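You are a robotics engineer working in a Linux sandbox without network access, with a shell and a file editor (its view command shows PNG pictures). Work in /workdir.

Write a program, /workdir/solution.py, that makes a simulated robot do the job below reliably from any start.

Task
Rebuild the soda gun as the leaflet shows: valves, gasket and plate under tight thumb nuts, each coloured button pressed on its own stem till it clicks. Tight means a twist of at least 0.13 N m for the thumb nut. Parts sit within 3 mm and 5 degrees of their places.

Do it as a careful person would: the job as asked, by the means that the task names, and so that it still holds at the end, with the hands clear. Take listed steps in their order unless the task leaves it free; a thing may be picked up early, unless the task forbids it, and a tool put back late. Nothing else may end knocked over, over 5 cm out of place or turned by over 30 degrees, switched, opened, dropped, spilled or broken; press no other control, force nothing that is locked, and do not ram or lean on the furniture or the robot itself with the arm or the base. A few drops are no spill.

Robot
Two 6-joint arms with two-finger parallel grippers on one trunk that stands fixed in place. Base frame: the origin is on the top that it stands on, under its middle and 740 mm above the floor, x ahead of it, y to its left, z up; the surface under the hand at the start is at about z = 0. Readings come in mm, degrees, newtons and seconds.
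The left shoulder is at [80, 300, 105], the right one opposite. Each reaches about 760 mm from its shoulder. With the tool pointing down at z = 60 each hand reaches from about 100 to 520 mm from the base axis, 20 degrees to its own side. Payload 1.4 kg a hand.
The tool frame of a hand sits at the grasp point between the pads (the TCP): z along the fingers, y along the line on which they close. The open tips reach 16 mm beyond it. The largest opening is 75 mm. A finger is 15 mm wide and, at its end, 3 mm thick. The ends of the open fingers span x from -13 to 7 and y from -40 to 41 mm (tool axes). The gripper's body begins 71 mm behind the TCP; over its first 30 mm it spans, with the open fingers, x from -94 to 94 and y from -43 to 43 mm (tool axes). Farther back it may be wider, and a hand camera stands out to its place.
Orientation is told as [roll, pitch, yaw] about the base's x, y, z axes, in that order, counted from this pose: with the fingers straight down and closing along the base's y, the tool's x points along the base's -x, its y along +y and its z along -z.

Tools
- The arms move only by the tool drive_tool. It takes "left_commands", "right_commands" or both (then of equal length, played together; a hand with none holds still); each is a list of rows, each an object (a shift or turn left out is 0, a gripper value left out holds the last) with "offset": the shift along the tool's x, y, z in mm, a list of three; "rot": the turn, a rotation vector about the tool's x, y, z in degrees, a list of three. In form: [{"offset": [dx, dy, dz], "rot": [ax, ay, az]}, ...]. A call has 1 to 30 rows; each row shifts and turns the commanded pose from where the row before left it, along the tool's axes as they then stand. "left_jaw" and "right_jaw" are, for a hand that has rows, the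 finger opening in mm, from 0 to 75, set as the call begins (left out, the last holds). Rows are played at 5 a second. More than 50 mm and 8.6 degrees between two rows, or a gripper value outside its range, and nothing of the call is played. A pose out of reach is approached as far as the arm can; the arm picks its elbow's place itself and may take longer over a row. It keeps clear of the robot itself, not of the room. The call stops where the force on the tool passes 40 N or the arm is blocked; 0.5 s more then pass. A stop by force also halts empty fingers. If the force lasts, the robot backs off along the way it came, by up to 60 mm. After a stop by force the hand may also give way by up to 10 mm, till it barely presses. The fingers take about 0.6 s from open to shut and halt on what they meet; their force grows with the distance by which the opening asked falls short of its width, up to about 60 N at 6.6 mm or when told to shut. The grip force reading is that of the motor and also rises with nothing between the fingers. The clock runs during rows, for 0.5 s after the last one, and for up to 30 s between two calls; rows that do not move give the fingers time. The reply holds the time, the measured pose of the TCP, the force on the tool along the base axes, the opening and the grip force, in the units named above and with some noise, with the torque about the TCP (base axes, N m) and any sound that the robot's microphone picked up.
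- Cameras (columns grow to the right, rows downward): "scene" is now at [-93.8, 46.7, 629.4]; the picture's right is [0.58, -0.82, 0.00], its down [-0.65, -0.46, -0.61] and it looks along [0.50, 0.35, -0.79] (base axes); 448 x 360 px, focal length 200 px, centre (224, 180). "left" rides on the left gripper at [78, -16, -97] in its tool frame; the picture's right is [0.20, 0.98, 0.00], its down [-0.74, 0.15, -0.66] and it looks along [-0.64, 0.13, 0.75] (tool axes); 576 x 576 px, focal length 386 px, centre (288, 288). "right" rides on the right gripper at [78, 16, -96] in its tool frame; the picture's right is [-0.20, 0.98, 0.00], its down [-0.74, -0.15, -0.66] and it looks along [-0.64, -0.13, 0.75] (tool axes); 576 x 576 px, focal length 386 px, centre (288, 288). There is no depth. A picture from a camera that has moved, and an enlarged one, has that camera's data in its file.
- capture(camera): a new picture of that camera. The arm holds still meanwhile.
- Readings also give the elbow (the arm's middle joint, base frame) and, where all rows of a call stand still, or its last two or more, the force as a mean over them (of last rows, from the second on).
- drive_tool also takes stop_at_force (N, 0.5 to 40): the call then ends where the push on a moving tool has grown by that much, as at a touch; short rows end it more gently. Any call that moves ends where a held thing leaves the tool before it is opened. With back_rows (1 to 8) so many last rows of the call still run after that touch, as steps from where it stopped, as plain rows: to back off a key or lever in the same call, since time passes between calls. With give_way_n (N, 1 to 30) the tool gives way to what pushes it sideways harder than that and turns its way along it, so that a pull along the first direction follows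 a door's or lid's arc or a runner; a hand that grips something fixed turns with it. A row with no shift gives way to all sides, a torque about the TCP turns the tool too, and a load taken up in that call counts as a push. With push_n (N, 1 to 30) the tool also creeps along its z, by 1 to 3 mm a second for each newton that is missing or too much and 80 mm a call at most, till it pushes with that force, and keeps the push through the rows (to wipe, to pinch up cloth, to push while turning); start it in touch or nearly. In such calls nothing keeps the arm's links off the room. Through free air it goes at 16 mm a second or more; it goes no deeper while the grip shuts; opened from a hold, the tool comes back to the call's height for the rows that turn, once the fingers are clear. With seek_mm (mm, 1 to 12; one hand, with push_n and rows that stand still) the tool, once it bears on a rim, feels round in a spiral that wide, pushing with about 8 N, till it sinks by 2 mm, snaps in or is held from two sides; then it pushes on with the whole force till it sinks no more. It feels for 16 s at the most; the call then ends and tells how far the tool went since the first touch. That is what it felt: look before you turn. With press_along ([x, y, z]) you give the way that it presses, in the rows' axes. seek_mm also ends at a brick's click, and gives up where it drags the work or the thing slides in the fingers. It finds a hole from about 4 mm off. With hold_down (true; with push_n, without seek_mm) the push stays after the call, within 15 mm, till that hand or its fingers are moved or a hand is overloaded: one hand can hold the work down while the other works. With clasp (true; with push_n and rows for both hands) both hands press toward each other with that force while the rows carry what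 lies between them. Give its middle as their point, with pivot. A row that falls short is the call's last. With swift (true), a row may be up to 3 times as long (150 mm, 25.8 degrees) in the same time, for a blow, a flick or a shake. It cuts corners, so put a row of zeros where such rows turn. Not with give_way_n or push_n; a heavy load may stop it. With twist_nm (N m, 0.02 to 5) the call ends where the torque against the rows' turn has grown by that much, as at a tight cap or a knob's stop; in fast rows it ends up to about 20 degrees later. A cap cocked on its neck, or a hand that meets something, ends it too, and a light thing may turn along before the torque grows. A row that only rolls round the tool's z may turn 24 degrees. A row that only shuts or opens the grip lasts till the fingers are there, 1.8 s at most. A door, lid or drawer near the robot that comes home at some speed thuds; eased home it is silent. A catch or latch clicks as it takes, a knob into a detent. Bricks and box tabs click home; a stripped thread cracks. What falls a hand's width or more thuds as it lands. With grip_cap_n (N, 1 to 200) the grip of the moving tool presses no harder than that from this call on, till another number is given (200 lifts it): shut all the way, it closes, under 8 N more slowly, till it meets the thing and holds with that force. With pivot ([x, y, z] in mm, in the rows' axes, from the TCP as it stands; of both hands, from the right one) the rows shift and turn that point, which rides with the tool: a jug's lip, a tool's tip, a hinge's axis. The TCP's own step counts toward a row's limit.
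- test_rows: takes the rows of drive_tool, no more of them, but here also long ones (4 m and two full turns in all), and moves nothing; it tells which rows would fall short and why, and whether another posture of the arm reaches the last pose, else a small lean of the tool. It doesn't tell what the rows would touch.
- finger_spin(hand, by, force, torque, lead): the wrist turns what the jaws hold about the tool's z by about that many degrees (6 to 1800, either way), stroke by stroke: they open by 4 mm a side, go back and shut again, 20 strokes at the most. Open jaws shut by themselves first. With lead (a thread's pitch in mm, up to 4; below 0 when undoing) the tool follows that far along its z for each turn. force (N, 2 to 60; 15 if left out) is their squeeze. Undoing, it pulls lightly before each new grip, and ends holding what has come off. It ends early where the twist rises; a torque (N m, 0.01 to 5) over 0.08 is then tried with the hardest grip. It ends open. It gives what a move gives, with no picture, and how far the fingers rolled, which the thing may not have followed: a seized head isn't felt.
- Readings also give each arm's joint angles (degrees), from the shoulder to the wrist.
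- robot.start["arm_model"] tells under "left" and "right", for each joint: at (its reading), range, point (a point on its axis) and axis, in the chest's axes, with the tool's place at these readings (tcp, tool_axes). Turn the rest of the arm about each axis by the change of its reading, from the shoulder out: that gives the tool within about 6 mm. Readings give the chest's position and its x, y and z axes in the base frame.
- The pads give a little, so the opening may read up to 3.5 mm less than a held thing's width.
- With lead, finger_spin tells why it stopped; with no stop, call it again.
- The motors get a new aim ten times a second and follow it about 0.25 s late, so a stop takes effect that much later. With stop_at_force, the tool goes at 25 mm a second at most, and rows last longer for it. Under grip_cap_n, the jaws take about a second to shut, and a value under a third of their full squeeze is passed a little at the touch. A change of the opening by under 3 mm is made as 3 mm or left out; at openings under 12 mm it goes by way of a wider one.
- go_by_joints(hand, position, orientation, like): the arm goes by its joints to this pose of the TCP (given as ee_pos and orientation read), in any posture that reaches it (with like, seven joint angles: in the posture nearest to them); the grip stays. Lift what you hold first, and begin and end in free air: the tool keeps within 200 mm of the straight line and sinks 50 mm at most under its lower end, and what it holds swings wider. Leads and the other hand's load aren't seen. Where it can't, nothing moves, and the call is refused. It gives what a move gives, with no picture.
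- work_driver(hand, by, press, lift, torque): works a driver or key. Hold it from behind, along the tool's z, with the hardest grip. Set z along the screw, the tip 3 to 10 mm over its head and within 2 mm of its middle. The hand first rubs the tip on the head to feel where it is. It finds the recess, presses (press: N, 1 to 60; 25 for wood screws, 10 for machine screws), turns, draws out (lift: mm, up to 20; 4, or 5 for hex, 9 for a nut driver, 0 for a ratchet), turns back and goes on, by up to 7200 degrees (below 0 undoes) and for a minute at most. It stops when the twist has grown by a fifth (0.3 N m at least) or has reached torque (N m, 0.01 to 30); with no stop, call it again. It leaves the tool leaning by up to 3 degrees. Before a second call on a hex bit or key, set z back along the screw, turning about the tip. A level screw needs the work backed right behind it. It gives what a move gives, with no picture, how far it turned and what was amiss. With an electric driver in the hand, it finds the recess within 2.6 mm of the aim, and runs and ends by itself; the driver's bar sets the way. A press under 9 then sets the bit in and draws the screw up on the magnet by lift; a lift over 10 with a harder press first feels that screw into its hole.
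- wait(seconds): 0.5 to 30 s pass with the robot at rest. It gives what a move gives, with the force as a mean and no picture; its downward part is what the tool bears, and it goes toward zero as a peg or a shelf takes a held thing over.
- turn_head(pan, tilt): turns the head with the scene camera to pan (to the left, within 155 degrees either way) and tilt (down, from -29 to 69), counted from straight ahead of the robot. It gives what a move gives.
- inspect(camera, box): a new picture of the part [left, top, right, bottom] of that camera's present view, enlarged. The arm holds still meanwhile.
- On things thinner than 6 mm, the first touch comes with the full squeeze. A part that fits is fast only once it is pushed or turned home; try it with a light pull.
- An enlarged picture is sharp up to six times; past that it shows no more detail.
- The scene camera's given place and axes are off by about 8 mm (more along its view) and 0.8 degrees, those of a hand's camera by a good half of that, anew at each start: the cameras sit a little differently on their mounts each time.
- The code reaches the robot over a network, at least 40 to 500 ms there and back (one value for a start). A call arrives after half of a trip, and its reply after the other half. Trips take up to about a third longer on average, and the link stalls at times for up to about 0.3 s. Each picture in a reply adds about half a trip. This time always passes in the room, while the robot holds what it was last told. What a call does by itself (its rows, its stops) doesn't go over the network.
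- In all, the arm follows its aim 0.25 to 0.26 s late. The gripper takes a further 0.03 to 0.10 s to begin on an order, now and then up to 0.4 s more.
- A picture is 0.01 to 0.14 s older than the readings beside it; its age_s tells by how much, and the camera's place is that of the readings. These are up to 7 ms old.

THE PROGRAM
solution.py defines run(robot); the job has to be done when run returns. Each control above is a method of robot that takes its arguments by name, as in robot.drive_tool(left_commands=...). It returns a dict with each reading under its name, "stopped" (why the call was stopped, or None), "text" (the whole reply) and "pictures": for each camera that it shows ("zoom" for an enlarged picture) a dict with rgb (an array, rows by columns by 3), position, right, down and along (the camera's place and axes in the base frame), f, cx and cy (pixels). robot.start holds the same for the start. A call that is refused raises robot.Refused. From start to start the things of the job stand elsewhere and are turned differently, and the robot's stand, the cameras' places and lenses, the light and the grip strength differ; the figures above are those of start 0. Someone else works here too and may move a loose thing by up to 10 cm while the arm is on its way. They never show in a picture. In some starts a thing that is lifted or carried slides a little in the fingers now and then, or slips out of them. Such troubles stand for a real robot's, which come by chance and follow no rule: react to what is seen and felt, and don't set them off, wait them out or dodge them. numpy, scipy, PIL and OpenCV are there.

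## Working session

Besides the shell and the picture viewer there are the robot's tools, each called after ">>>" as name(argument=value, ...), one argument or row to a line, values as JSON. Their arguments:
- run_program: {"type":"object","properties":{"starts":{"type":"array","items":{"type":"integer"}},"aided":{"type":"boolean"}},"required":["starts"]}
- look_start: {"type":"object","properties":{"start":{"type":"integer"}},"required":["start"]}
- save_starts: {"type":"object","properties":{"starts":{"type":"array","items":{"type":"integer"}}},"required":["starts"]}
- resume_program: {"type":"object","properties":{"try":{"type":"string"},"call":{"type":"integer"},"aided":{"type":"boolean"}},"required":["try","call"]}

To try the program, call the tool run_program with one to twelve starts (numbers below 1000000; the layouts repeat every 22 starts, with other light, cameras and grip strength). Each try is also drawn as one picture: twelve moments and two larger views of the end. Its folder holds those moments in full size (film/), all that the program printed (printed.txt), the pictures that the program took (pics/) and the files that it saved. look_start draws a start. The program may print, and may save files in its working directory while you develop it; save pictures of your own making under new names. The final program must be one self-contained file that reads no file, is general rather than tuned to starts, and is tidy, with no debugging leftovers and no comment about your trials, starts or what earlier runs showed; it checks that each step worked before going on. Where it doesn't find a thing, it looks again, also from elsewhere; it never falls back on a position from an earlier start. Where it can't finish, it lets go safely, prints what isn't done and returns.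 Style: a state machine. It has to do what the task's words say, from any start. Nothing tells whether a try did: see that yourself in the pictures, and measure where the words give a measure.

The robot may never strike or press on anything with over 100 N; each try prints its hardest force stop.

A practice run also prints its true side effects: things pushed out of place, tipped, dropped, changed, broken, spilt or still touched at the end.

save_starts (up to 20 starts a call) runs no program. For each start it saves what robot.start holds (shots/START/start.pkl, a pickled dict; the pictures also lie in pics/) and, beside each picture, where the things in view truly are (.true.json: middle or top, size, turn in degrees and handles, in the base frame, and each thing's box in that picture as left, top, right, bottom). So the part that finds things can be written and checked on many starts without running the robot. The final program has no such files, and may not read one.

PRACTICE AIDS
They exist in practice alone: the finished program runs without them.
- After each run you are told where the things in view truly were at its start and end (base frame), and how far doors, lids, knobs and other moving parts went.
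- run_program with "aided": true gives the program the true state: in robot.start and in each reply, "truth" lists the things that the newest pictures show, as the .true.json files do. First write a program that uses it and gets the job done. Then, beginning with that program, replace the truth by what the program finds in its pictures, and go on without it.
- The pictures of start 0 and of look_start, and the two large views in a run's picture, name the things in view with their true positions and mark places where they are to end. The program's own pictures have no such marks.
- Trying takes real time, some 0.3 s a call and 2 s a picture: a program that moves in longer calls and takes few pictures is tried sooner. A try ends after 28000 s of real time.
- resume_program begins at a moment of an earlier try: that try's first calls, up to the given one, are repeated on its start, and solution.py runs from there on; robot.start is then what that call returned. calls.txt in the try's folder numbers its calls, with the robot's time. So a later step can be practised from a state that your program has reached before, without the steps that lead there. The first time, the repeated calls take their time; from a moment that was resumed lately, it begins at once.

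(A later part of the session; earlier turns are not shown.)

```bash
cd /workdir; cat src/a_geometry.py src/b_arm.py
```

```text
"""Rebuilds the soda gun with the left arm: valves, gasket, plate, thumb nuts and buttons.

Lengths are in mm, angles in degrees and poses are 4 x 4 matrices. The arm's readings are some
millimetres and degrees off, so the program first calibrates arm and hand camera on the holes of
the gun, the gasket and the plate. All places are then told in that calibrated frame, in which
the table is the plane z = 0.
"""
import heapq
import itertools
from contextlib import suppress
from dataclasses import dataclass, replace
from functools import cache, cached_property

import cv2
import numpy as np
from numpy.lib.stride_tricks import sliding_window_view
from scipy import ndimage
from scipy.optimize import least_squares
from scipy.spatial import ConvexHull
from scipy.spatial.transform import Rotation

# ---------------------------------------------------------------------------------- geometry

UP = np.array([0.0, 0.0, 1.0])
FINGERS_DOWN = np.diag([-1.0, 1.0, -1.0])


def turn(vector):
    """The rotation matrix of a rotation vector."""
    return cv2.Rodrigues(np.radians(np.array(vector, float)))[0]


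def turn_of(rotation):
    """The rotation vector of a rotation matrix."""
    return Rotation.from_matrix(rotation).as_rotvec(degrees=True)


def frame(rotation=None, origin=(0, 0, 0)):
    pose = np.eye(4)
    pose[:3, 3] = origin
    if rotation is not None:
        pose[:3, :3] = rotation
    return pose


def flat_frame(x, y, yaw, z=0.0):
    return frame(turn(UP * yaw), (x, y, z))


def inverse(pose):
    return frame(pose[:3, :3].T, -pose[:3, :3].T @ pose[:3, 3])


def carried(pose, points):
    """Points of the pose's frame, told in the frame that the pose is told in."""
    return np.asarray(points, float) @ pose[:3, :3].T + pose[:3, 3]


def shifted(pose, offset):
    return frame(pose[:3, :3], pose[:3, 3] + offset)


def turned(pose, vector, pivot):
    rotation = turn(vector)
    return frame(rotation @ pose[:3, :3], pivot + rotation @ (pose[:3, 3] - pivot))


def tool_pose(point, yaw, pitch=0.0):
    """A pose of the tool. A negative pitch swings the fingers away from the camera's side."""
    return frame(turn(UP * yaw) @ turn([0, pitch, 0]) @ FINGERS_DOWN, point)


def bearing(vector):
    return np.degrees(np.arctan2(vector[1], vector[0]))


def heading(angle):
    return np.array([np.cos(np.radians(angle)), np.sin(np.radians(angle)), 0.0])


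def wrapped(angle, period=360):
    return (angle + period / 2) % period - period / 2


def length(vectors):
    return np.linalg.norm(vectors, axis=-1)


def unit(vectors):
    return vectors / (length(vectors)[..., None] + 1e-12)


def box(*spans):
    """The corners of a box with these spans along x, y and z."""
    return np.array(list(itertools.product(*spans)), float)


def loft(*sections):
    """The corners of a body with these cross sections: y, half the width, bottom and top."""
    return np.concatenate([box((-half, half), [y], (low, high)) for y, half, low, high in sections])


class Solid:
    """A convex obstacle."""

    def __init__(self, corners):
        self.corners = corners
        self.planes = np.unique(ConvexHull(corners).equations.round(5), axis=0)
        self.low, self.high = corners.min(axis=0), corners.max(axis=0)

    def distance(self, points):
        return (points @ self.planes[:, :3].T + self.planes[:, 3]).max(axis=-1)

    def hides(self, eye, points):
        """For each point, whether the solid lies between it and the eye."""
        here, there = (np.atleast_2d(p) @ self.planes[:, :3].T + self.planes[:, 3] for p in (points, eye))
        crossing = here / (here - there + 1e-9)
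        enter = np.where(here > 0, np.where(there > 0, 2, crossing), 0).max(axis=1)
        return enter < np.where((here <= 0) & (there > 0), crossing, 1).min(axis=1)


def clearance(solids, points, margins=0.0, enough=12.0):
    """The least room that the points have beyond their margins, as far as it matters."""
    margins = np.broadcast_to(margins, len(points))
    low, high = (points - margins[:, None]).T, (points + margins[:, None]).T
    lowest, highest, least = low.min(axis=1), high.max(axis=1), enough
    for solid in solids:
        if np.all(lowest < solid.high + enough) and np.all(highest > solid.low - enough):
            near = low[2] < solid.high[2] + enough
            least = min(least, (solid.distance(points[near]) - margins[near]).min())
    return least


def in_sight(solids, eye, points):
    """For each point, whether the eye sees it past the solids."""
    points = np.atleast_2d(points)
    low, high = np.minimum(points.min(axis=0), eye), np.maximum(points.max(axis=0), eye)
    seen = np.ones(len(points), bool)
    for solid in solids:
        if (low < solid.high).all() and (high > solid.low).all():
            seen &= ~solid.hides(eye, points)
    return seen


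class Trouble(Exception):
    """A step has not worked."""


class Slip(Trouble):
    """What the hand held is no longer in it."""


# --------------------------------------------------------------------------------------- arm

class Arm:
    """The left arm's kinematics, and the errors that lie between its readings and the truth."""

    JOINTS = [0, 1, 3, 4, 5, 6]
    PLAY_WIDTH = 0.12
    # Each group of errors: what to expect, and how far off that may be.
    ERRORS = {
        "mount shift": ([0, 0, 0], [4, 4, 5]),
        "mount turn": ([0, 0, 0], [0.5, 0.5, 0.5]),
        "offset": ([0, 0, 0, 0, 0, 0], [0.01, 0.6, 0.6, 3, 2, 2]),
        "sag": ([0, 0.11, 0.24, 0.17, 0.47, 0], [0.01, 0.08, 0.1, 0.1, 0.2, 0.01]),
        "play": ([0.12, 0, 0, 0, 0.05, 0.03], [0.05, 0.02, 0.02, 0.02, 0.04, 0.04]),
        "base tilt": ([0, 0], [0.5, 0.8]),
        "base height": ([0], [10]),
    }

    def __init__(self, start):
        model = start["arm_model"]["left"]
        chest = frame(np.array(start["chest axes"]).T, start["chest position"])
        self.home = np.array(model["at"])[self.JOINTS]
        self.limits = np.array(model["range"], float)[self.JOINTS]
        self.points = carried(chest, model["point"])[self.JOINTS]
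        self.axes = unit(np.array(model["axis"])[self.JOINTS] @ chest[:3, :3].T)
        self.tool = chest @ frame(turn(turn_of(np.array(model["tool_axes"]).T)), model["tcp"])
        self.foot = self.points[0] * [1, 1, 0]
        self.given_mount = inverse(read_pose(start)) @ camera_pose(start["pictures"]["left"])
        self.expected, self.spread = (
            np.concatenate([group[k] for group in self.ERRORS.values()]) for k in (0, 1))
        self.set_errors(self.expected)

    def set_errors(self, values):
        self.values = np.array(values, float)
        ends = np.cumsum([len(group[0]) for group in self.ERRORS.values()])
        self.error = error = dict(zip(self.ERRORS, np.split(self.values, ends[:-1])))
        self.mount = shifted(turned(self.given_mount, error["mount turn"], self.given_mount[:3, 3]),
                             error["mount shift"])
        self.base = shifted(turned(frame(), [*error["base tilt"], 0], self.foot),
                            UP * error["base height"])

    def chain(self, joints):
        """The tool's pose, and a point and the axis of each joint."""
        pose, points, axes = frame(), [], []
        for point, axis, angle in zip(self.points, self.axes, joints - self.home):
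            points.append(carried(pose, point))
            axes.append(pose[:3, :3] @ axis)
            rotation = turn(axis * angle)
            pose = pose @ frame(rotation, point - rotation @ point)
        return pose @ self.tool, np.array(points), np.array(axes)

    def pose(self, joints):
        return self.chain(joints)[0]

    def azimuth(self, point):
        return bearing(point - self.foot)

    def solve(self, pose):
        """The joint angles that give the pose, or None if it is too far away."""
        azimuth = self.azimuth(carried(pose, [-44, 0, -131]))
        spin = wrapped(bearing(pose[:3, 1]) - 90 - azimuth)
        joints = np.array([-azimuth, 26, 90, 60, 90, spin])
        for _ in range(25):
            now, points, axes = self.chain(joints)
            miss = np.r_[pose[:3, 3] - now[:3, 3], turn_of(pose[:3, :3] @ now[:3, :3].T)]
            if np.abs(miss).max() < 2e-3:
                return joints
            slope = np.vstack([np.radians(np.cross(axes, now[:3, 3] - points).T), axes.T])
            step = np.linalg.solve(slope.T @ slope + 1e-3 * np.eye(6), slope.T @ miss)
            joints = joints + step * min(1, 25 / np.abs(step).max())
        return None

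    def bend(self, joints, slack):
        """By how much the links stand off the motors' readings."""
        tool, points, axes = self.chain(joints)
        hand = carried(tool, [0, 0, -110])
        weights = [hand, 0.45 * points[2] + 0.25 * points[3] + 0.3 * hand,
                   (points[3] + hand) / 2, hand, hand, points[5]]
        levers = np.sum(np.cross(weights - points, -UP) * axes, axis=1) / 100
        return self.error["offset"] + self.error["sag"] * levers - self.error["play"] * slack

    def true_pose(self, joints, slack):
        return self.base @ self.pose(joints + self.bend(joints, slack))

    def joints_for(self, pose, slack=0.0, margin=2.0):
        """The readings at which the tool truly has that pose, or None if it is out of reach."""
        links = self.solve(inverse(self.base) @ pose)
        if links is None:
            return None
        joints = links - self.bend(links - self.error["offset"], slack)
        inside = (joints > self.limits[:, 0] + margin) & (joints < self.limits[:, 1] - margin)
        return joints if inside.all() and joints[2] > 12 else None

    def leeway(self, joints):
        """About how far the hand is from where the robot would stop it short of its own arm."""
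        pose, points, _ = self.chain(joints)
        skin, gaps = carried(pose, hand_points(20)[0][::12]), []
        for start, end, radius in ((points[1], points[2], 40), (self.foot, self.foot + 100 * UP, 62)):
            shares = np.clip((skin - start) @ (end - start) / length(end - start) ** 2, 0, 1)
            gaps.append(length(skin - start - np.outer(shares, end - start)).min() - radius)
        return min(gaps)

    def within_reach(self, pose):
        """The pose, with the fingers swung outward as far as the reach demands."""
        across = np.cross(heading(self.azimuth(pose[:3, 3])), UP)
        for lean in range(0, 60, 3):
            leaning = turned(pose, across * lean, pose[:3, 3])
            if self.joints_for(leaning) is not None:
                return leaning
        raise Trouble("a place is out of reach")


def read_pose(reply):
    rotation = Rotation.from_euler("xyz", reply["left_orientation"], degrees=True).as_matrix()
    return frame(rotation @ FINGERS_DOWN, reply["left_ee_pos"])


def camera_pose(picture):
    axes = np.array([picture["right"], picture["down"], picture["along"]]).T
    return frame(turn(turn_of(axes)), picture["position"])


def row_between(start, goal):
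    step = inverse(start) @ goal
    return {"offset": step[:3, 3].tolist(), "rot": turn_of(step[:3, :3]).tolist()}


class Hand:
    """Moves the left hand to true poses and takes its camera's pictures."""

    ROW_SHIFT, ROW_TURN, ROWS = 45.0, 8.0, 30

    def __init__(self, robot):
        self.robot = robot
        self.arm = Arm(robot.start)
        self.reply = robot.start
        self.joints = self.arm.solve(read_pose(robot.start))
        self.command = self.joints
        self.slack = np.zeros(6)
        self.droop = 0.0
        self.held_width = None
        self.clicked = False

    @property
    def pose(self):
        return self.arm.true_pose(self.joints, self.slack)

    @property
    def aim(self):
        return self.arm.true_pose(self.command, self.slack)

    @property
    def opening(self):
        return self.reply["left_opening"]

    @property
    def overdrive(self):
        """How far the aim lies below what the hand bears on. Each mm presses by about 0.6 N."""
        return (self.pose - self.aim)[2, 3] + self.droop

    def update(self, reading):
        joints = self.arm.solve(reading)
        self.slack = np.clip(self.slack + (joints - self.joints) / Arm.PLAY_WIDTH, -1, 1)
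        self.joints = joints

    def note(self, reply, command=None):
        """Takes in a reply. Without a command, the robot is taken to aim where it stands."""
        self.reply = reply
        self.update(read_pose(reply))
        self.command = self.joints if command is None else command
        self.clicked |= any(sound in str(reply.get("heard")) for sound in ("snap", "click"))
        if self.held_width and (self.opening < self.held_width / 2 or "left the tool" in reply["text"]):
            self.held_width = None
            raise Slip("a part has slipped out of the hand")

    def rows(self, path):
        """The rows that lead through these joint angles, each with the angles that it ends at."""
        rows, start = [], self.command
        for goal in path:
            for count in itertools.count(1):
                stages = np.linspace(start, goal, count + 1)
                poses = [self.arm.pose(joints) for joints in stages]
                leg = [row_between(a, b) for a, b in zip(poses, poses[1:])]
                if all(length(row["offset"]) < self.ROW_SHIFT and length(row["rot"]) < self.ROW_TURN
                       for row in leg):
                    break
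            rows += zip(leg, stages[1:])
            start = goal
        return rows

    def play(self, path, **options):
        """Drives through these joint angles. Tells whether it got to the end."""
        rows = self.rows(path)
        for first in range(0, len(rows), self.ROWS):
            batch = rows[first:first + self.ROWS]
            reply = self.robot.drive_tool(left_commands=[row for row, _ in batch], **options)
            cut = bool(reply["stopped"]) or "out of reach" in reply["text"]
            self.note(reply, None if cut else batch[-1][1])
            if cut:
                return False
        return True

    def joints_for(self, pose):
        joints = self.arm.joints_for(pose, self.slack, margin=0.3)
        if joints is None:
            raise Trouble("a place is out of reach")
        return joints

    def straight(self, start, goal, step):
        """The joint angles along a straight line."""
        shift = goal[:3, 3] - start[:3, 3]
        swing = turn_of(goal[:3, :3] @ start[:3, :3].T)
        count = int(max(1, np.ceil(length(shift) / step), np.ceil(length(swing) / 7)))
        return [self.joints_for(shifted(turned(start, swing * part, start[:3, 3]), shift * part))
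                for part in np.arange(1, count + 1) / count]

    def allows(self, path):
        """Whether the robot would drive through these joint angles without meeting itself."""
        picks = np.unique(np.linspace(0, len(path) - 1, self.ROWS).round().astype(int))
        poses = [self.arm.pose(joints) for joints in [self.command] + [path[k] for k in picks]]
        rows = [row_between(a, b) for a, b in zip(poses, poses[1:])]
        return "fall short" not in self.robot.test_rows(left_commands=rows)["text"]

    def fly(self, path, **options):
        """Drives through free air, where the arm comes to rest near the place that it aims at."""
        if not self.play(path + path[-1:], **options):
            raise Trouble("the arm was held up on its way")
        if length((self.arm.pose(self.command) - self.arm.pose(self.joints))[:3, 3]) > 4:
            self.command = self.joints

    def settle(self, goal, within=0.3):
        """Makes up for the softness and friction of the joints, in free air."""
        for attempt in range(5):
            miss = length((self.pose - goal)[:3, 3] * [1, 1, 0.5])
            if miss < within:
                break
            if attempt > 1 and miss > 2:
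                raise Trouble("something is in the hand's way")
            self.play([self.command + self.joints_for(goal) - self.joints] * 2)
        self.droop = (self.aim - self.pose)[2, 3]

    def nudge(self, shift, step=4.0, rest=2, **options):
        """Shifts the aim, also beyond what the hand can follow."""
        path = self.straight(self.aim, shifted(self.aim, shift), step)
        return self.play(path + path[-1:] * rest, **options)

    def ease(self):
        """Takes the aim back to the hand's height, so that it no longer presses."""
        self.nudge(UP * self.overdrive, step=8)

    def move(self, goal, step=20.0, rest=1, **options):
        """Shifts the aim by the way from the hand to the goal. Tells whether nothing stopped it."""
        path = [joints + self.command - self.joints for joints in self.straight(self.pose, goal, step)]
        return self.play(path + path[-1:] * rest, **options)

    def reach(self, goal, within=0.6):
        """Goes straight and slowly to a pose in free air, and comes to rest there."""
        self.move(goal, step=max(length((goal - self.pose)[:3, 3]) / 4, 4))
        self.settle(goal, within)

    def grip(self, width, force):
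        self.play([self.command] * (6 + int(width / 15)), left_jaw=0, grip_cap_n=force)
        if not -3.6 < self.opening - width < 3.5:
            raise Trouble("the jaws have not caught the part")
        self.held_width, self.clicked = width, False

    def release(self, opening):
        self.held_width = None
        self.play([self.command] * 3, left_jaw=opening)

    def look(self, point=None, width=None):
        """A picture; given a point, an enlarged one of that many mm around it."""
        if point is None:
            picture = self.robot.capture(camera="left")["pictures"]["left"]
        else:
            whole = self.robot.start["pictures"]["left"]
            size = whole["rgb"].shape[1::-1]
            seen = carried(inverse(self.pose @ self.arm.mount), point)
            half = np.clip(whole["f"] * width / 2 / max(seen[2], 1), min(size) / 12, min(size) / 2)
            middle = seen[:2] / max(seen[2], 1) * whole["f"] + [whole["cx"], whole["cy"]]
            middle = np.clip(middle, half, np.subtract(size, half))
            corner = np.floor(middle - half).astype(int).tolist()
            box = corner + [value + int(2 * half) for value in corner]
            picture = self.robot.inspect(camera="left", box=box)["pictures"]["zoom"]
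        self.update(camera_pose(picture) @ inverse(self.arm.given_mount))
        return View(picture, self.arm, self.joints, self.slack, self.opening)
```

```bash
cd /workdir; cat src/c_view.py; cat src/e_bench.py
```

```text
# ---------------------------------------------------------------------------------- pictures

class View:
    """A picture of the hand camera, with the place that it was truly taken from."""

    def __init__(self, picture, arm, joints, slack, opening):
        self.rgb = np.asarray(picture["rgb"], np.uint8)
        self.focal = picture["f"]
        self.centre = np.array([picture["cx"], picture["cy"]]) - 0.5
        self.joints, self.slack, self.opening = joints, slack, opening
        self.place(arm)

    def place(self, arm):
        self.tool = arm.true_pose(self.joints, self.slack)
        self.camera = self.tool @ arm.mount
        self.eye = self.camera[:3, 3]

    @cached_property
    def rims(self):
        return hole_rims(self)

    def pixels(self, points):
        seen = (np.asarray(points, float) - self.eye) @ self.camera[:3, :3]
        return seen[..., :2] / np.maximum(seen[..., 2:], 1) * self.focal + self.centre

    def sights(self, pixels):
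        """The directions, in the camera's axes, in which these pixels look."""
        flat = (np.asarray(pixels, float) - self.centre) / self.focal
        return np.concatenate([flat, np.ones_like(flat[..., :1])], axis=-1)

    def on_level(self, pixels, height):
        rays = self.sights(pixels) @ self.camera[:3, :3].T
        return self.eye + rays * (height - self.eye[2]) / np.minimum(rays[..., 2:], -1e-3)

    def scale(self, point):
        """Pixels per mm at that point."""
        return self.focal / np.maximum((point - self.eye) @ self.camera[:3, 2], 1)

    def inside(self, pixels, margin=2):
        size = np.array(self.rgb.shape[1::-1])
        return np.all((pixels >= margin) & (pixels <= size - 1 - margin), axis=-1)


def sample(image, pixels):
    """The picture's values at these places between its pixels."""
    pixels = np.asarray(pixels, np.float32)
    flat = pixels.reshape(-1, 2)
    padded = np.pad(flat, ((0, -len(flat) % 1024), (0, 0))).reshape(-1, 1024, 2)
    values = cv2.remap(np.asarray(image, np.float32), padded, None, cv2.INTER_LINEAR,
                       borderMode=cv2.BORDER_REPLICATE)
    return values.reshape(-1, *image.shape[2:])[:len(flat)].reshape(
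        pixels.shape[:-1] + image.shape[2:])


def peak_places(profiles, steps):
    """Where each row has its peak, between the steps."""
    k = np.clip(profiles.argmax(axis=1), 1, len(steps) - 2)
    before, at, after = (profiles[np.arange(len(k)), k + d] for d in (-1, 0, 1))
    between = np.clip(0.5 * (before - after) / np.minimum(before - 2 * at + after, -1e-9), -1, 1)
    return steps[k] + between * (steps[1] - steps[0])


def ellipse_of(points):
    """The best ellipse's middle, half axes and directions, and how far the points stray from it."""
    middle, size, angle = cv2.fitEllipse(points.astype(np.float32))
    half, axes = np.maximum(np.array(size) / 2, 0.1), turn(UP * angle)[:2, :2]
    stray = (length((points - middle) @ axes / half) - 1).std() * half.min()
    return np.array(middle), half, axes, stray


def circle_of(points):
    """The middle and radius of the best circle through points of one level."""
    flat = points[:, :2] - points[0, :2]
    fit = np.linalg.lstsq(np.c_[2 * flat, np.ones(len(flat))], (flat ** 2).sum(1), rcond=None)[0]
    return points[0] + [fit[0], fit[1], 0], length(flat - fit[:2]).mean()


def hole_rims(view, widest=45):
    """The rims of all round, dark holes, as pixels."""
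    red = view.rgb[..., 0].astype(np.float32)
    smooth = cv2.GaussianBlur(red, (0, 0), 0.8)
    around = cv2.morphologyEx(smooth, cv2.MORPH_CLOSE, np.ones((widest, widest), np.uint8))
    ring = np.array([heading(angle)[:2] for angle in np.arange(32) * 360 / 32])
    steps = np.arange(-2.5, 3.6, 0.25)
    rims = []
    for share in (0.3, 0.55, 0.75):
        dark = cv2.morphologyEx((smooth < share * around).astype(np.uint8), cv2.MORPH_OPEN,
                                np.ones((2, 2), np.uint8))
        for outline in cv2.findContours(dark, cv2.RETR_LIST, cv2.CHAIN_APPROX_NONE)[0]:
            points = outline[:, 0].astype(float)
            if not (14 < len(points) < 4.5 * widest and view.inside(points).all()):
                continue
            middle, half, axes, stray = ellipse_of(points)
            if not (stray < 0.5 + half.min() / 100 and half.min() > 2
                    and half.max() < 2.6 * half.min()):
                continue
            points, normals = middle + (ring * half) @ axes.T, unit((ring / half) @ axes.T)
            profiles = sample(red, points[:, None] + normals[:, None] * steps[:, None])
            slopes = ndimage.gaussian_filter1d(profiles, 2, axis=1, order=1, mode="nearest")
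            points = points + normals * peak_places(slopes, steps)[:, None]
            middle, half, _, stray = ellipse_of(points)
            if stray < 0.3 + half.min() / 100 and all(length(middle - rim.mean(0)) > 4 for rim in rims):
                rims.append(points)
    return rims


def hole_grid(across, along):
    return np.array([[x * across, y * along, 0] for x in (0.5, -0.5) for y in (1.5, 0.5, -0.5, -1.5)])


BORES = hole_grid(30, 28)
STUDS = np.array([[0, 76, 0], [0, -76, 0]], float)


@dataclass(eq=False)
class Panel:
    """A thing that is known by two rows of four holes in its top. Its own y runs along the rows."""
    name: str
    holes: np.ndarray
    radius: float
    top: float
    steadiness: float
    pose: np.ndarray = None

    @property
    def footing(self):
        """Its pose, taken down to the table."""
        return shifted(self.pose, -UP * self.top)

    def circles(self, view):
        """The middles and radii of those rims in a picture that can be holes of this thing."""
        circles = []
        for rim in view.rims:
            points = view.on_level(rim, self.top)
            middle, radius = circle_of(points)
            red, green, _ = np.median(sample(view.rgb, view.pixels(1.6 * points - 0.6 * middle)), axis=0)
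            if 0.55 < radius / self.radius < 1.4 and (red > 1.6 * green) == (self.name == "gasket"):
                circles.append([*middle, radius])
        return np.reshape(circles, (-1, 4))

    def discover(self, views, least=8, scale_error=0.17):
        """Pairs of a hole and where it is seen, if the pictures show enough of the pattern."""
        circles = np.concatenate([self.circles(view) for view in views])
        middles, radii = circles[:, :3], circles[:, 3]
        along, across = length(self.holes[1] - self.holes[2]), length(self.holes[2] - self.holes[6])
        gaps, best = length(middles[:, None] - middles), []
        for a, b in np.argwhere(np.abs(np.log(gaps / along + 1e-9)) < scale_error):
            scale = gaps[a, b] / along
            for c in np.flatnonzero(np.abs(gaps[a] / across / scale - 1) < scale_error):
                ahead, aside = middles[b] - middles[a], middles[c] - middles[a]
                if np.cross(unit(ahead), unit(aside))[2] < 0.96:
                    continue
                grid = [middles[a] + i * ahead + j * aside for j in (0, 1) for i in (2, 1, 0, -1)]
                misses = length(np.array(grid)[:, None] - middles)[::1 if ahead[1] > 0 else -1]
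                found = [(hole, miss.argmin()) for hole, miss in zip(self.holes, misses) if miss.min() < 3]
                size = np.median([radii[k] for _, k in found]) / self.radius / scale
                if len(found) > max(len(best), least - 1) and abs(np.log(size)) < 0.15:
                    best = [(hole, middles[k]) for hole, k in found]
        return best

    def recognise(self, view, within=3.0):
        """Pairs of a hole and where it is seen, for the holes that are about where they were."""
        middles = self.circles(view)[:, :3]
        gaps = length(middles[:, None] - carried(self.pose, self.holes))
        return [(self.holes[gap.argmin()], middle)
                for middle, gap in zip(middles, gaps) if gap.min() < within]

    def sighting(self, view, pairs):
        holes, middles = (np.array(points) for points in zip(*pairs))
        return view, self, holes, view.sights(view.pixels(middles))


def pose_from(pairs):
    """The flat pose that brings the first points of the pairs onto the second ones."""
    own, seen = (np.array(points) for points in zip(*pairs))
    a, b = own - own.mean(0), seen - seen.mean(0)
    rotation = turn(UP * bearing([np.sum(a * b), np.cross(a, b)[:, 2].sum()]))
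    return frame(rotation, seen.mean(0) - rotation @ own.mean(0))


def tint(rgb):
    """A colour without its brightness: the logarithms of red and of green over blue."""
    return np.log((rgb[..., :2] + 3.0) / (rgb[..., 2:] + 3.0))


def bluer(colour, other):
    return np.all(tint(colour)[..., 0] < tint(other)[..., 0] - 0.11)


def fingertip(view, side):
    """The pixel of a fingertip that stands out against the bare table, or None."""
    rgb = cv2.GaussianBlur(view.rgb.astype(np.float32), (0, 0), 1.0)
    expected = carried(view.tool, fingertip_place(side, view.opening))
    ahead = unit(view.pixels(expected + view.tool[:3, 2]) - view.pixels(expected))
    level = cv2.threshold(rgb[..., 2].astype(np.uint8), 0, 1, cv2.THRESH_OTSU)[0]
    labels, _ = ndimage.label(rgb[..., 2] < level)
    if not labels[-1].any():
        return None
    finger = labels == np.bincount(labels[-1][labels[-1] > 0]).argmax()
    points = np.argwhere(finger)[:, ::-1].astype(float)
    depth = ((points @ ahead).max() - points @ ahead) / view.scale(expected)
    tip = points[depth < 0.4].mean(0)
    width = np.ptp(points[depth < 3] @ [ahead[1], -ahead[0]]) / view.scale(expected)
    beyond = tip + 2 * view.scale(expected) * (ahead @ [turn(UP * a)[:2, :2] for a in (-80, 0, 80)])
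    on_table = bluer(sample(rgb, beyond), np.median(rgb[finger], axis=0))
    return tip if on_table and 2.5 < width < 7 and view.inside(tip, 20) else None


def fingertip_place(side, opening):
    return np.array([4.55, side * (opening / 2 + 1.8) - 0.25, 15.9])


def calibrate(arm, sightings, tips):
    """Fits the arm's errors and the panels' poses to the holes and fingertips that were seen.

    A sighting is (view, panel, holes, sights); a tip is (place on the hand, sight).
    """
    views, panels = (list(dict.fromkeys(sighting[k] for sighting in sightings)) for k in (0, 1))

    def apply(values):
        arm.set_errors(values[:len(arm.expected)])
        for panel, flat in zip(panels, values[len(arm.expected):].reshape(-1, 3)):
            panel.pose = flat_frame(*flat, panel.top)

    def misses(values):
        apply(values)
        result = []
        for view in views:
            view.place(arm)
        for view, panel, holes, sights in sightings:
            seen = carried(inverse(view.camera) @ panel.pose, holes)
            miss = seen[:, :2] - sights[:, :2] * seen[:, 2:]
            result += [(miss - miss.mean(0)).ravel() / panel.steadiness, miss.mean(0) / 0.25]
        for place, sight in tips:
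            seen = carried(inverse(arm.mount), place)
            result.append((seen[:2] - sight[:2] * seen[2]) / 0.1)
        result = np.concatenate(result)
        return np.r_[result / (1 + (result / 3) ** 2) ** 0.25, (arm.values - arm.expected) / arm.spread]

    start = np.r_[arm.values, np.ravel([[*p.pose[:2, 3], bearing(p.pose[:3, 0])] for p in panels])]
    misses(least_squares(misses, start, x_scale="jac", max_nfev=25, ftol=1e-4).x)


# ------------------------------------------------------------------------------------- bench

# Places to look over the table from: azimuth and radius from the arm's foot, height, and the
# hand's turn and pitch.
LOOKOUTS = [(0, 290, 145, 0, 0), (-25, 290, 135, 0, 0), (-55, 280, 135, 0, 0),
            (-70, 200, 135, 0, 0), (-40, 160, 135, 0, 0), (0, 150, 135, -90, 0),
            (0, 150, 135, 0, 0), (0, 150, 135, 90, 0), (45, 160, 135, 0, 0),
            (75, 220, 135, 0, 0), (60, 320, 135, 0, 0), (45, 270, 135, 0, 0),
            (20, 270, 135, 0, 0), (22, 370, 135, 0, 0), (44, 400, 135, 0, -10),
            (27, 450, 140, 0, -12), (8, 400, 135, 0, -10), (-14, 400, 135, 0, -10),
            (-34, 400, 135, 0, -10), (-15, 370, 135, -80, 0), (15, 370, 135, -90, 0),
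            (-8, 370, 135, 90, 0), (-5, 320, 215, 0, -20)]

# The gun in its cradle, from the table under the middle of its bores. Its head points along y.
CRADLE = loft((-100, 40, 0, 3), (140, 40, 0, 3))
GUN_BODY = loft((-92, 30, 25, 66), (92, 30, 25, 66))
GUN_HEAD = loft((92, 27, 25, 64), (126, 21.5, 35, 64), (136, 13, 38, 64))
GUN_FITTINGS = [loft((-92, 27, 25, 64), (-108, 17, 30, 60)),
                loft((-108, 11, 38, 60), (-145, 11, 0, 58), (-160, 11, 0, 40)),
                loft((-167, 8, 0, 6), (-157, 18, 0, 6), (-141, 18, 0, 6), (-131, 8, 0, 6)),
                box((-35, 35), (54, 71), (0, 55)), box((-35, 35), (-71, -54), (0, 55)),
                box((-2.5, 2.5), (73.5, 78.5), (66, 86)), box((-2.5, 2.5), (-78.5, -73.5), (66, 86))]
# The room that is left to the things of the neighbouring workplace, in the same frame.
NEIGHBOURS = [box((-135, -45), (-700, -288), (0, 88)), box((-45, 62), (-700, -288), (0, 45)),
              box((-45, 400), (-700, -338), (0, 60))]
# What the gasket or the plate lies on at first, from the table under its middle.
REST = [box((-30, 30), (55, 65), (0, 12)), box((-30, 30), (-65, -55), (0, 12)),
        box((-6, 6), (-55, 55), (0, 12))]
HOLDER = box((-37.5, 37.5), (-82.5, 82.5), (0, 18))
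ARM_BASE = [box((-100, 36), (-100, 100), (0, 10)),
            np.array([42 * heading(angle) + z * UP for angle in range(0, 360, 30) for z in (0, 100)])]

# The leaflet's steps: kind, shape and place of each part, the heights of its foot where it comes
# to rest and where it first meets the gun, and what it meets there.
BUTTON_BORES = {"white": 3, "yellow": 2, "green": 1, "brown": 0, "purple": 7, "orange": 6, "blue": 5, "red": 4}
LEAFLET = ([("valve", SPOOL, bore, 46.3, 66, BORE) for bore in BORES]
           + [("gasket", GASKET, 0, 66, 86, None), ("plate", PLATE, 0, 68.5, 86, None)]
           + [("thumb nut", NUT, stud, 77.3, 86, STUD) for stud in STUDS]
           + [(f"{colour} button", BUTTON, BORES[k], 76.5, 83.4, STEM) for colour, k in BUTTON_BORES.items()])
NUT_TRAVEL = 4.9


class Bench:
    """What stands on the table, as far as the hand camera has seen it."""

    def __init__(self, hand):
        self.hand, self.arm = hand, hand.arm
        cover = np.r_[BORES, STUDS]
        self.gun = Panel("gun", BORES, 5.3, 66.0, 0.06)
        self.holder = Panel("holder", hole_grid(40, 42), 5.8, 18.0, 0.15)
        self.covers = {sheet: Panel(sheet.name, cover, 4.0, 12 + sheet.height, 0.15)
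                       for sheet in (GASKET, PLATE)}
        self.parts, self.seats, self.fixtures, self.ledges = [], [], [], []
        self.table_colour = None

    def lookout(self, azimuth, radius, height, spin, pitch):
        point = self.arm.foot + heading(azimuth) * radius + UP * height
        return self.arm.within_reach(tool_pose(point, azimuth + spin, pitch))

    def facing(self, point, yaw, pitch):
        """A pose from which the point is seen a little beyond the fingertips."""
        pose = tool_pose(point, yaw, pitch)
        return self.arm.within_reach(shifted(pose, -pose[:3, :3] @ [22, -5, 66]))

    def calibrate(self):
        """Looks over the table and calibrates the arm. Returns the pictures."""
        hand, views, sightings, tips = self.hand, [], [], {-1: [], 1: []}
        panels = [self.gun, *self.covers.values()]

        def look_from(pose):
            wanted = [side for side in tips if len(tips[side]) < 2]
            self.travel(pose, left_jaw=75 if wanted else 4)
            view = hand.look()
            views.append(view)
            for panel in panels:
                pairs = panel.discover([view])
                if pairs:
                    panel.pose = pose_from(pairs)
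                    sightings.append(panel.sighting(view, pairs))
            for side in wanted:
                place = fingertip_place(side, hand.opening)
                points = carried(view.tool, place + [[8, 0, 8], [-8, 0, -12]])
                if bluer(*sample(cv2.blur(view.rgb, (5, 5)), view.pixels(points))):
                    zoom = hand.look(carried(hand.pose, place), 40)
                    pixel = fingertip(zoom, side)
                    if pixel is not None:
                        tips[side].append((place, zoom.sights(pixel)))

        for place in LOOKOUTS:
            look_from(self.lookout(*place))
        if self.gun.pose is None:
            raise Trouble("the gun is not to be seen")
        middle = self.gun.pose[:3, 3]
        for spin, pitch in ((-100, 0), (-55, 12), (0, -28), (0, 0), (55, 12), (100, -10)):
            look_from(self.facing(middle, self.arm.azimuth(middle) + spin, pitch))
        for _ in range(2):
            calibrate(self.arm, sightings, tips[-1] + tips[1])
            for view in views:
                view.place(self.arm)
            sightings = [panel.sighting(view, panel.recognise(view))
                         for view, panel in itertools.product(views, panels)
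                         if panel.pose is not None and len(panel.recognise(view)) >= 3]
        pairs = self.holder.discover(views, 5, 0.04)
        self.holder.pose = pose_from(pairs) if pairs else None
        return views

    def at_gun(self, points):
        """Points that are told from the table under the gun's middle."""
        return carried(self.gun.footing, points)

    def bare(self, view, points):
        """For points of the table: whether the picture shows the bare table there."""
        colours = sample(cv2.blur(view.rgb, (3, 3)), view.pixels(points))
        like_table = length(tint(colours) - tint(self.table_colour)) < 0.11
        return like_table & (colours[..., 2] > 30) & view.inside(view.pixels(points))

    def furnish(self, views):
        """Sets up the obstacles, the sheets and the seats."""
        colours = np.concatenate([view.rgb[:300:8, ::8].reshape(-1, 3) for view in views])
        warmth = tint(colours)[:, 0]
        self.table_colour = np.median(colours[warmth < np.percentile(warmth, 40)], axis=0)
        self.ledges = [Solid(self.at_gun(corners)) for corners in (CRADLE, GUN_BODY, GUN_HEAD)]
        self.fixtures = [Solid(self.at_gun(corners)) for corners in GUN_FITTINGS + NEIGHBOURS]
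        self.fixtures += [Solid(self.arm.foot + corners) for corners in ARM_BASE]
        self.fixtures.append(self.leaflet(views))
        if self.holder.pose is not None:
            self.ledges.append(Solid(carried(self.holder.footing, HOLDER)))
        for sheet, panel in self.covers.items():
            if panel.pose is not None:
                self.parts.append(Part(sheet, shifted(panel.pose, -UP * sheet.height)))
                self.fixtures += [Solid(carried(panel.footing, corners)) for corners in REST]
        self.seats = [Seat(kind, shape, self.gun.footing @ frame(None, place + UP * rest), rim - rest, mark)
                      for kind, shape, place, rest, rim, mark in LEAFLET]

    def leaflet(self, views):
        """The leaning leaflet behind the gun: it stands where no picture shows the bare table."""
        ahead, aside = np.arange(140, 230, 2.0), np.arange(-60, 360, 4.0)
        points = self.at_gun(box(ahead, aside, [0]))
        bare = np.any([self.bare(view, points) & (view.scale(points) > 1.1) for view in views], axis=0)
        bare = ndimage.binary_opening(bare.reshape(len(ahead), -1), np.ones((2, 2)))
        end = aside[np.argmax(np.cumsum(0.25 - bare[ahead > 190].mean(axis=0)))] + 6
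        rows = bare[:, (aside < end - 15) & (aside > end - 300)].mean(axis=1)
        foot = ahead[np.argmax(np.cumsum(rows - 0.12))] - 4
        return Solid(self.at_gun(np.r_[box((foot, foot + 200), (-750, end), [0]),
                                       box([foot + 193], (-750, end), [265])]))

    def supports(self):
        """The things with a flat top that a part can rest on."""
        return self.ledges + [part.solid for part in self.parts if part.shape not in ROUND]

    def solids(self, without=None):
        return self.fixtures + self.ledges + [part.solid for part in self.parts if part is not without]

    def sockets(self):
        """A part for each free hole, stem and stud that one could stand in or on."""
        stage = next(seat.shape for seat in self.seats if not seat.done)
        parts = [Part(stage, seat.pose) for seat in self.seats if seat.shape is stage and not seat.done]
        if self.holder.pose is not None and stage is SPOOL:
            parts += [Part(SPOOL, frame(None, hole - 12.5 * UP))
                      for hole in carried(self.holder.pose, self.holder.holes)]
        return parts

    def fitted(self, part):
        return any(seat.done and seat.bears(part) for seat in self.seats)

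    def parts_for(self, seat):
        """The parts that can go on a seat, the most promising first."""
        parts = [part for part in self.parts if part.kind == seat.kind and not any(
            other.bears(part) for other in self.seats if other is not seat and other.kind == seat.kind)]
        return sorted(parts, key=lambda part: (not seat.bears(part), part.attempts, part.tilt > 20, -part.score))

    def admit(self, part):
        """Enters a part in the list, in place of whatever was thought to be there."""
        def same(other):
            if part.shape in ROUND and other.shape in ROUND:
                return length(other.middle - part.middle) < 9.5 and not self.fitted(other)
            return other.shape is part.shape

        self.parts = [other for other in self.parts if not same(other)] + [part]

    def forget(self, part):
        self.parts = [other for other in self.parts if other is not part]

    def room(self, pose, opening, solids, load=None):
        """How much more than it needs the hand has around it, with the points of what it holds."""
        points, margins = hand_points(round(opening))
        if load is not None:
            points, margins = np.r_[points, load], np.r_[margins, np.full(len(load), 1.0)]
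        points = carried(pose, points)
        return min(clearance(solids, points, margins), (points[:, 2] - margins).min() + 0.5)

    def route(self, start, goal, load=None, height=130):
        """The joint angles on the way up, across and down, high enough to clear everything."""
        hand, arm, solids = self.hand, self.arm, self.solids()

        def raised(pose, level):
            rise, outward = max(level - pose[2, 3], 0), heading(arm.azimuth(pose[:3, 3]))
            cramped = 165 - (pose[:3, 3] - arm.foot) @ outward
            shift = UP * rise + outward * np.clip(cramped, 0, 2 * max(pose[2, 3] + rise - 80, 0))
            return arm.within_reach(shifted(pose, shift * (rise > 0)))

        def climb(pose, level):
            count = int(np.ceil(max(level - pose[2, 3], 0) / 25))
            return [hand.joints_for(raised(pose, z)) for z in np.linspace(pose[2, 3], level, count + 1)]

        for level in np.arange(height, 300, 15):
            up, down = climb(start, level), climb(goal, level)[::-1]
            count = int(np.ceil(np.abs(up[-1] - down[0]).max() / 5))
            across = [raised(arm.true_pose(joints, 0), level)
                      for joints in np.linspace(up[-1], down[0], count + 1)[1:-1]]
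            if all(self.room(pose, hand.opening, solids, load) > 9 for pose in across):
                return up[1:] + [hand.joints_for(pose) for pose in across] + down
        raise Trouble("there is no way to a place")

    def travel(self, goal, load=None, **options):
        self.hand.fly(self.route(self.hand.pose, goal, load), **options)
```

```bash
cd /workdir; cat src/d_parts.py
```

```text
# ------------------------------------------------------------------------------------- parts

@dataclass
class Grip:
    """How a part is held: its width there, the height over its foot, and the force.

    The overhang is how far the fingertips may come down on what the part rests on.
    """
    width: float
    height: float
    force: float
    overhang: float = 0.0


@dataclass(eq=False)
class Shape:
    """A round part: its outline as (radius, height) from the foot up, and the edges that show.

    The clarity is the share of these edges that a picture commonly brings out.
    """
    name: str
    outline: list
    circles: list
    sides: list
    clarity: float = 0.88
    grip: Grip = None

    @property
    def height(self):
        return self.outline[-1][1]

    @property
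    def radius(self):
        return max(radius for radius, _ in self.outline)

    @property
    def frame_width(self):
        """How many mm a close picture of it should span."""
        return 45 + self.height * 0.7

    def corners(self):
        return np.array([radius * heading(angle) + UP * height
                         for radius, height in self.outline for angle in range(0, 360, 30)])

    def flipped(self, pose):
        return pose @ frame(turn([0, 180, 0]), UP * self.height)

    def nearest(self, pose, target):
        """The pose at the target that takes the least turn from this one."""
        axis = np.cross(pose[:3, 2], target[:3, 2])
        swing = unit(axis) * bearing([pose[:3, 2] @ target[:3, 2], length(axis)])
        return frame(turn(swing) @ pose[:3, :3], target[:3, 3])

    def resting(self, middle, level, tilt, yaw=0.0):
        """The pose in which it stands (tilt 0), lies (90) or stands upside down (180) there."""
        rotation = turn(UP * yaw) @ turn([0, tilt, 0])
        height = self.radius if tilt == 90 else self.height / 2
        return frame(rotation, np.r_[middle[:2], level + height] - rotation[:, 2] * self.height / 2)

    def contains(self, points):
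        radii, heights = np.transpose(self.outline)
        return length(points[..., :2]) < np.interp(points[..., 2], heights, radii, 0, 0) - 0.12

    def edges(self, pose, eye, spacing):
        """Points of the edges that are seen from the eye, and the edges' directions there."""
        eye = carried(inverse(pose), eye)
        points, directions = [], []
        for radius, height in self.circles:
            around = np.linspace(0, 2 * np.pi, int(2 * np.pi * radius / spacing) + 4, endpoint=False)
            cos, sin = np.cos(around), np.sin(around)
            points.append(np.c_[radius * cos, radius * sin, np.full(len(around), height)])
            directions.append(np.c_[-sin, cos, 0 * sin])
        for (radius, low, high), side in itertools.product(self.sides, (-1, 1)):
            grazing = np.degrees(np.arccos(radius / max(length(eye[:2]), radius)))
            heights = np.arange(low, high, spacing)
            points.append(radius * heading(bearing(eye) + side * grazing) + heights[:, None] * UP)
            directions.append(np.tile(UP, (len(heights), 1)))
        points, directions = np.concatenate(points), np.concatenate(directions)
        steps = np.array([0.5, 1, 2, 3, 4.5, 6, 8, 11, 14, 18, 23])
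        seen = ~self.contains(points[:, None] + unit(eye - points)[:, None] * steps[:, None]).any(1)
        return carried(pose, points[seen]), directions[seen] @ pose[:3, :3].T


SPOOL = Shape("valve", [(3.3, 0), (4.8, 1.6), (4.8, 19), (3.5, 19.01), (3.5, 35.6), (2.3, 37)],
              [(3.3, -0.3), (4.8, 1.4), (4.95, 4.9), (4.85, 6.35), (4.95, 13.9), (4.85, 15.35), (4.8, 19.05),
               (3.5, 19.2), (3.5, 35.6), (2.3, 37)], [(4.8, 1.6, 19), (3.5, 19, 35.6)],
              0.63, Grip(7, 31, 40))
BUTTON = Shape("button", [(7.5, 0), (7.5, 13), (6.5, 14)],
               [(3.7, 0), (7.5, 0), (7.5, 13), (6.5, 14)], [(7.5, 0, 13)], grip=Grip(15, 10.5, 50))
NUT = Shape("thumb nut", [(8, 0), (8, 3), (7, 5), (7, 7), (10, 8), (10, 19), (9, 20)],
            [(2.8, 0), (8, 0), (8, 3), (9, 20), (2.8, 20)], [(10.1, 8, 19)],
            grip=Grip(20, 15, 40))
ROUND = [SPOOL, BUTTON, NUT]
# What the parts go into or onto, each told from its top.
BORE = Shape("bore", [(0, -0.01), (0, 0)], [(5.3, 0)], [])
HOLE = Shape("hole", [(0, -0.01), (0, 0)], [(4.5, 0)], [])
STEM = Shape("stem", [(3.5, -11), (3.5, -1.4), (2.3, 0)], [(3.5, -1.4), (2.3, 0)], [(3.5, -10, -1.4)], 0.7)
STUD = Shape("stud", [(2.5, -13), (2.5, -1.5), (1.5, 0)], [(2.5, -1.5), (1.5, 0)], [(2.5, -12, -1.5)], 0.7)


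@dataclass(eq=False)
class Pattern:
    """Round marks at the places of the bores, which are found and fitted as one thing."""
    mark: Shape
    height: float = 0.0
    clarity: float = 0.8

    def edges(self, pose, eye, spacing):
        edges = [self.mark.edges(pose @ frame(None, place + UP * self.height), eye, spacing)
                 for place in BORES]
        return tuple(map(np.concatenate, zip(*edges)))


@dataclass(eq=False)
class Sheet(Pattern):
    """The gasket or the plate. Its own y runs along it."""
    name: str = ""
    grip: Grip = None
    frame_width = 150

    def corners(self):
        return surface(box((-28.5, 28.5), (-89, 89), (0, self.height)), 15)

    def nearest(self, pose, target):
        return target @ flat_frame(0, 0, 0 if pose[:3, 0] @ target[:3, 0] > 0 else 180)

    def edges(self, pose, eye, spacing):
        points, directions = super().edges(pose, eye, spacing)
        sides = carried(pose, box((-28.5, 28.5), np.arange(-56, 56, 1.5 * spacing), [self.height]))
        return np.r_[points, sides], np.r_[directions, np.tile(pose[:3, 1], (len(sides), 1))]


GASKET = Sheet(HOLE, 2.5, 0.7, "gasket", Grip(57, 1.2, 15, 5))
PLATE = Sheet(HOLE, 4.0, 0.7, "plate", Grip(57, 2, 45, 5))

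# The buttons' colours beside the table's, as logarithms: red over green, green over blue, and
# brightness. Then how much each of these varies with the light.
COLOURS = {"white": ((0.13, 0.12, 0.32), (0.04, 0.04, 0.15)),
           "yellow": ((0.26, 0.61, 0.28), (0.05, 0.18, 0.18)),
           "green": ((-0.32, 0.33, -0.18), (0.1, 0.1, 0.15)),
           "brown": ((0.21, 0.08, -0.33), (0.08, 0.09, 0.14)),
           "purple": ((0.27, -0.31, -0.2), (0.09, 0.09, 0.15)),
           "orange": ((0.57, 0.48, 0.29), (0.08, 0.17, 0.16)),
           "blue": ((-0.15, -0.29, -0.07), (0.08, 0.09, 0.15)),
           "red": ((0.75, 0.06, 0.15), (0.17, 0.05, 0.15))}

# The finger's outline, from its tip up: z, the x of its two edges, and its thickness.
FINGER = [(14.5, -5, 5.5, 3), (9, -10, 7, 4), (-2, -19, 7.5, 6), (-13, -30, 7.5, 7.5),
          (-32, -46, 8, 14), (-44, -64, 9, 18), (-55, -94, 10, 21), (-71, -94, 10, 21)]
# Rack, wrist and camera, in the tool's frame.
HAND_BLOCKS = [box((-94, 13), (-45, 45), (-101, -71)), box((-82, -6), (-38, 38), (-240, -101)),
               box((58, 112), (-42, 12), (-135, -108)), box((72, 96), (-40, 10), (-108, -83))]


def hand_pieces(opening):
    """The corners of the hand's convex pieces, in the tool's frame."""
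    pieces = list(HAND_BLOCKS)
    for side, ends in itertools.product((-1, 1), zip(FINGER, FINGER[1:])):
        pieces.append(np.array([[x, side * (opening / 2 + y), z] for z, far, near, thickness in ends
                                for x in (far, near) for y in (0, thickness)]))
    return pieces


def surface(corners, spacing):
    """Points on the faces of a piece with eight corners."""
    grid = corners.reshape(2, 2, 2, 3)
    for axis in range(3):
        ends = np.moveaxis(grid, axis, 0)
        grid = np.linspace(*ends, int(np.ceil(length(ends[1] - ends[0]).max() / spacing)) + 1, axis=axis)
    outer = np.ones(grid.shape[:3], bool)
    outer[1:-1, 1:-1, 1:-1] = False
    return grid[outer]


@cache
def hand_points(opening):
    """Points all over the hand, and the room that each of them should have."""
    points = np.concatenate([surface(piece, 2.5 + length(piece.mean(axis=0)) / 13)
                             for piece in hand_pieces(opening)])
    return points, 0.4 + length(points - [0, 0, 8]) / 25


def paint(view, pieces, margin):
    """The pixels that convex pieces cover, with a margin in mm."""
    mask = np.zeros(view.rgb.shape[:2], np.uint8)
    for corners in pieces:
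        ends = np.array(list(itertools.combinations(corners, 2)))
        points = np.linspace(ends[:, 0], ends[:, 1], 12).reshape(-1, 3)
        points = points[(points - view.eye) @ view.camera[:3, 2] > 15]
        if len(points) > 2:
            hull = cv2.convexHull(np.clip(view.pixels(points), -2e4, 2e4).astype(np.int32))
            cv2.fillConvexPoly(mask, hull, 1)
            cv2.polylines(mask, [hull], True, 1, int(2 * margin * view.scale(points).min()) + 1)
    return mask > 0


class Edges:
    """Finds and fits parts by the edges in a picture, wherever the hand doesn't cover it."""

    def __init__(self, view, solids=()):
        self.view, self.solids = view, list(solids)
        hand = [carried(view.tool, piece) for piece in hand_pieces(view.opening)[4:]]
        hand.append(carried(view.tool, hand_pieces(0)[0]))
        self.free = ~paint(view, hand, 0.7 if view.focal > 800 else 1.5)
        tones = self.tones()
        across, down = (cv2.Sobel(tones, -1, *order) / 8 for order in ((1, 0), (0, 1)))
        self.grain = 2.5 * np.sqrt(np.median((across ** 2 + down ** 2).sum(2))) + 0.01
        xx, yy, xy = (cv2.GaussianBlur(product.sum(2), (0, 0), 0.6)
                      for product in (across ** 2, down ** 2, across * down))
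        field = np.dstack([xx - yy, 2 * xy]) * (self.free / (xx + yy + self.grain ** 2))[..., None]
        self.layers = np.dstack([field, self.free]).astype(np.float32)

    def tones(self):
        return cv2.GaussianBlur(np.sqrt(self.view.rgb.astype(np.float32) + 4), (0, 0),
                                0.7 + self.view.focal / 3000)

    def busyness(self):
        """How much each pixel's surroundings show edges of more than one direction."""
        strength = length(self.layers[..., :2])
        strong = self.layers[..., :2] * (strength ** 2)[..., None]
        width = 6 * self.view.focal / 386
        return (cv2.GaussianBlur(strength ** 3, (0, 0), width)
                - length(cv2.GaussianBlur(strong, (0, 0), width)))

    def outline(self, shape, pose):
        """Points of a part's edges, their pixels, and the edges' normals, as long as they show."""
        spacing = max(0.6, 1.3 / self.view.scale(pose[:3, 3]))
        points, directions = shape.edges(pose, self.view.eye, spacing)
        pixels = self.view.pixels(points)
        along = (self.view.pixels(points + 0.01 * directions) - pixels) * 100 / self.view.scale(pose[:3, 3])
        along *= in_sight(self.solids, self.view.eye, points + 0.5 * UP)[:, None] + 1e-6
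        return points, pixels, along[:, ::-1] * [1, -1]

    def search(self, shape, pose, reach):
        """Slides a part over its level by up to that many mm. Gives the best pose and its score."""
        view = self.view
        _, pixels, normals = self.outline(shape, pose)
        middle = carried(pose, UP * shape.height / 2)
        stride = max(1, int(view.scale(middle) / 4))
        half = int(reach * view.scale(middle) / stride) * stride
        pixels = np.clip(np.rint(pixels), -half - 1, np.add(view.rgb.shape[1::-1], half)).astype(int)
        corner = pixels.min(axis=0) - half
        patch = cv2.warpAffine(self.layers, np.c_[np.eye(2), -corner],
                               (pixels.max(axis=0) + half + 1 - corner).tolist(), flags=cv2.INTER_NEAREST)
        windows = sliding_window_view(patch, (2 * half + 1,) * 2, axis=(0, 1))[..., ::stride, ::stride]
        columns, rows = (pixels - corner - half).T
        windows = windows[rows, columns]
        doubled = np.c_[normals[:, 0] ** 2 - normals[:, 1] ** 2, 2 * normals.prod(axis=1)]
        weights = length(doubled)
        scores = (np.tensordot(doubled.astype(np.float32), windows[:, :2], 2)
                  / np.maximum(np.tensordot(weights, windows[:, 2], 1),
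                               max(0.7 * weights.sum(), 0.2 * len(weights))))
        slide = np.array(np.unravel_index(scores.argmax(), scores.shape))[::-1] * stride - half
        shift = view.on_level(view.pixels(middle) + slide, middle[2]) - middle
        return shifted(pose, shift), float(scores.max()) / shape.clarity

    def fit(self, shape, pose, spread, axes=None):
        """Refines a part's pose. The spread tells how far it may shift and turn along the axes."""
        view, axes = self.view, np.eye(3) if axes is None else axes
        middle = carried(pose, UP * shape.height / 2)
        scale, change, tones = view.scale(middle), np.zeros(6), self.tones()

        def moved(by):
            return shifted(turned(pose, axes @ by[3:], middle), axes @ by[:3])

        for reach in (0.7, 0.5, 0.35, 0.25, 0.25):
            points, pixels, normals = self.outline(shape, moved(change))
            shares, normals = length(normals), unit(normals)
            steps = np.linspace(-1, 1, 21) * max(reach * scale, 2)
            places = pixels[:, None] + normals[:, None] * steps[:, None]
            ahead, behind = (sample(tones, places + k * normals[:, None]) for k in (0.5, -0.5))
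            slopes = length(ahead - behind)
            nearness = np.exp(-0.5 * (steps / steps[-1]) ** 2 * (reach > 0.3))
            offsets = peak_places(slopes * nearness, steps)
            strength = slopes.max(1) ** 2 / (slopes.max(1) ** 2 + (2 * self.grain) ** 2)
            usable = view.inside(pixels) & (sample(self.free, places).min(1) > 0.99)
            weights = usable * shares * strength * (np.abs(offsets) < 0.9 * steps[-1])
            own = carried(inverse(moved(change)), points)
            slope = np.transpose([((view.pixels(carried(moved(change + 0.01 * step), own)) - pixels)
                                   * normals).sum(1) / 0.01 for step in np.eye(6)])
            step, tolerance = np.zeros(6), max(0.07 * scale, 0.35)
            for width in (4, 2, 1):
                trust = weights / (1 + ((offsets - slope @ step) / tolerance / width) ** 2)
                trust /= (2 * tolerance) ** 2
                step = np.linalg.solve(slope.T @ (slope * trust[:, None]) + np.diag(1 / np.square(spread)),
                                       slope.T @ (trust * offsets) - change / np.square(spread))
            change += step
        return moved(change), self.search(shape, moved(change), 0)[1]

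    def locate(self, shape, poses, reach, spread, axes=None):
        """The refined pose and the score of the one among these poses that fits best."""
        pose = max((self.search(shape, pose, reach) for pose in poses), key=lambda found: found[1])[0]
        return self.fit(shape, pose, spread, axes)


def colour_gap(colour, name):
    mean, spread = COLOURS[name]
    return np.sum(((colour - mean) / spread) ** 2 + 2 * np.log(spread))


@dataclass(eq=False)
class Part:
    """A part where it was last seen, or where it was put. Its pose is that of its foot."""
    shape: Shape
    pose: np.ndarray
    score: float = 1.0
    colour: np.ndarray = None
    attempts: int = 0

    @property
    def kind(self):
        if self.shape is not BUTTON or self.colour is None:
            return self.shape.name
        return min(COLOURS, key=lambda name: colour_gap(self.colour, name)) + " button"

    @property
    def middle(self):
        return carried(self.pose, UP * self.shape.height / 2)

    @property
    def axis(self):
        """Points along its axis."""
        return carried(self.pose, np.outer(np.linspace(0.05, 0.95, 7) * self.shape.height, UP))

    @property
    def tilt(self):
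        return np.degrees(np.arccos(np.clip(self.pose[2, 2], -1, 1)))

    @property
    def lying(self):
        return 45 < self.tilt < 135

    @cached_property
    def solid(self):
        return Solid(carried(self.pose, self.shape.corners()))


@dataclass(eq=False)
class Seat:
    """Where a part belongs, with the pose that it rests in there.

    On its way down, the part's foot meets the mark at the depth above that pose.
    """
    kind: str
    shape: Shape
    pose: np.ndarray
    depth: float
    mark: Shape = None
    fast: bool = False
    done: bool = False

    @property
    def rim(self):
        return shifted(self.pose, UP * self.depth)

    def bears(self, part):
        offset = (part.pose - self.pose)[:3, 3]
        return part.shape is self.shape and length(offset * [1, 1, 0.45]) < 3.2 and part.tilt < 12
```

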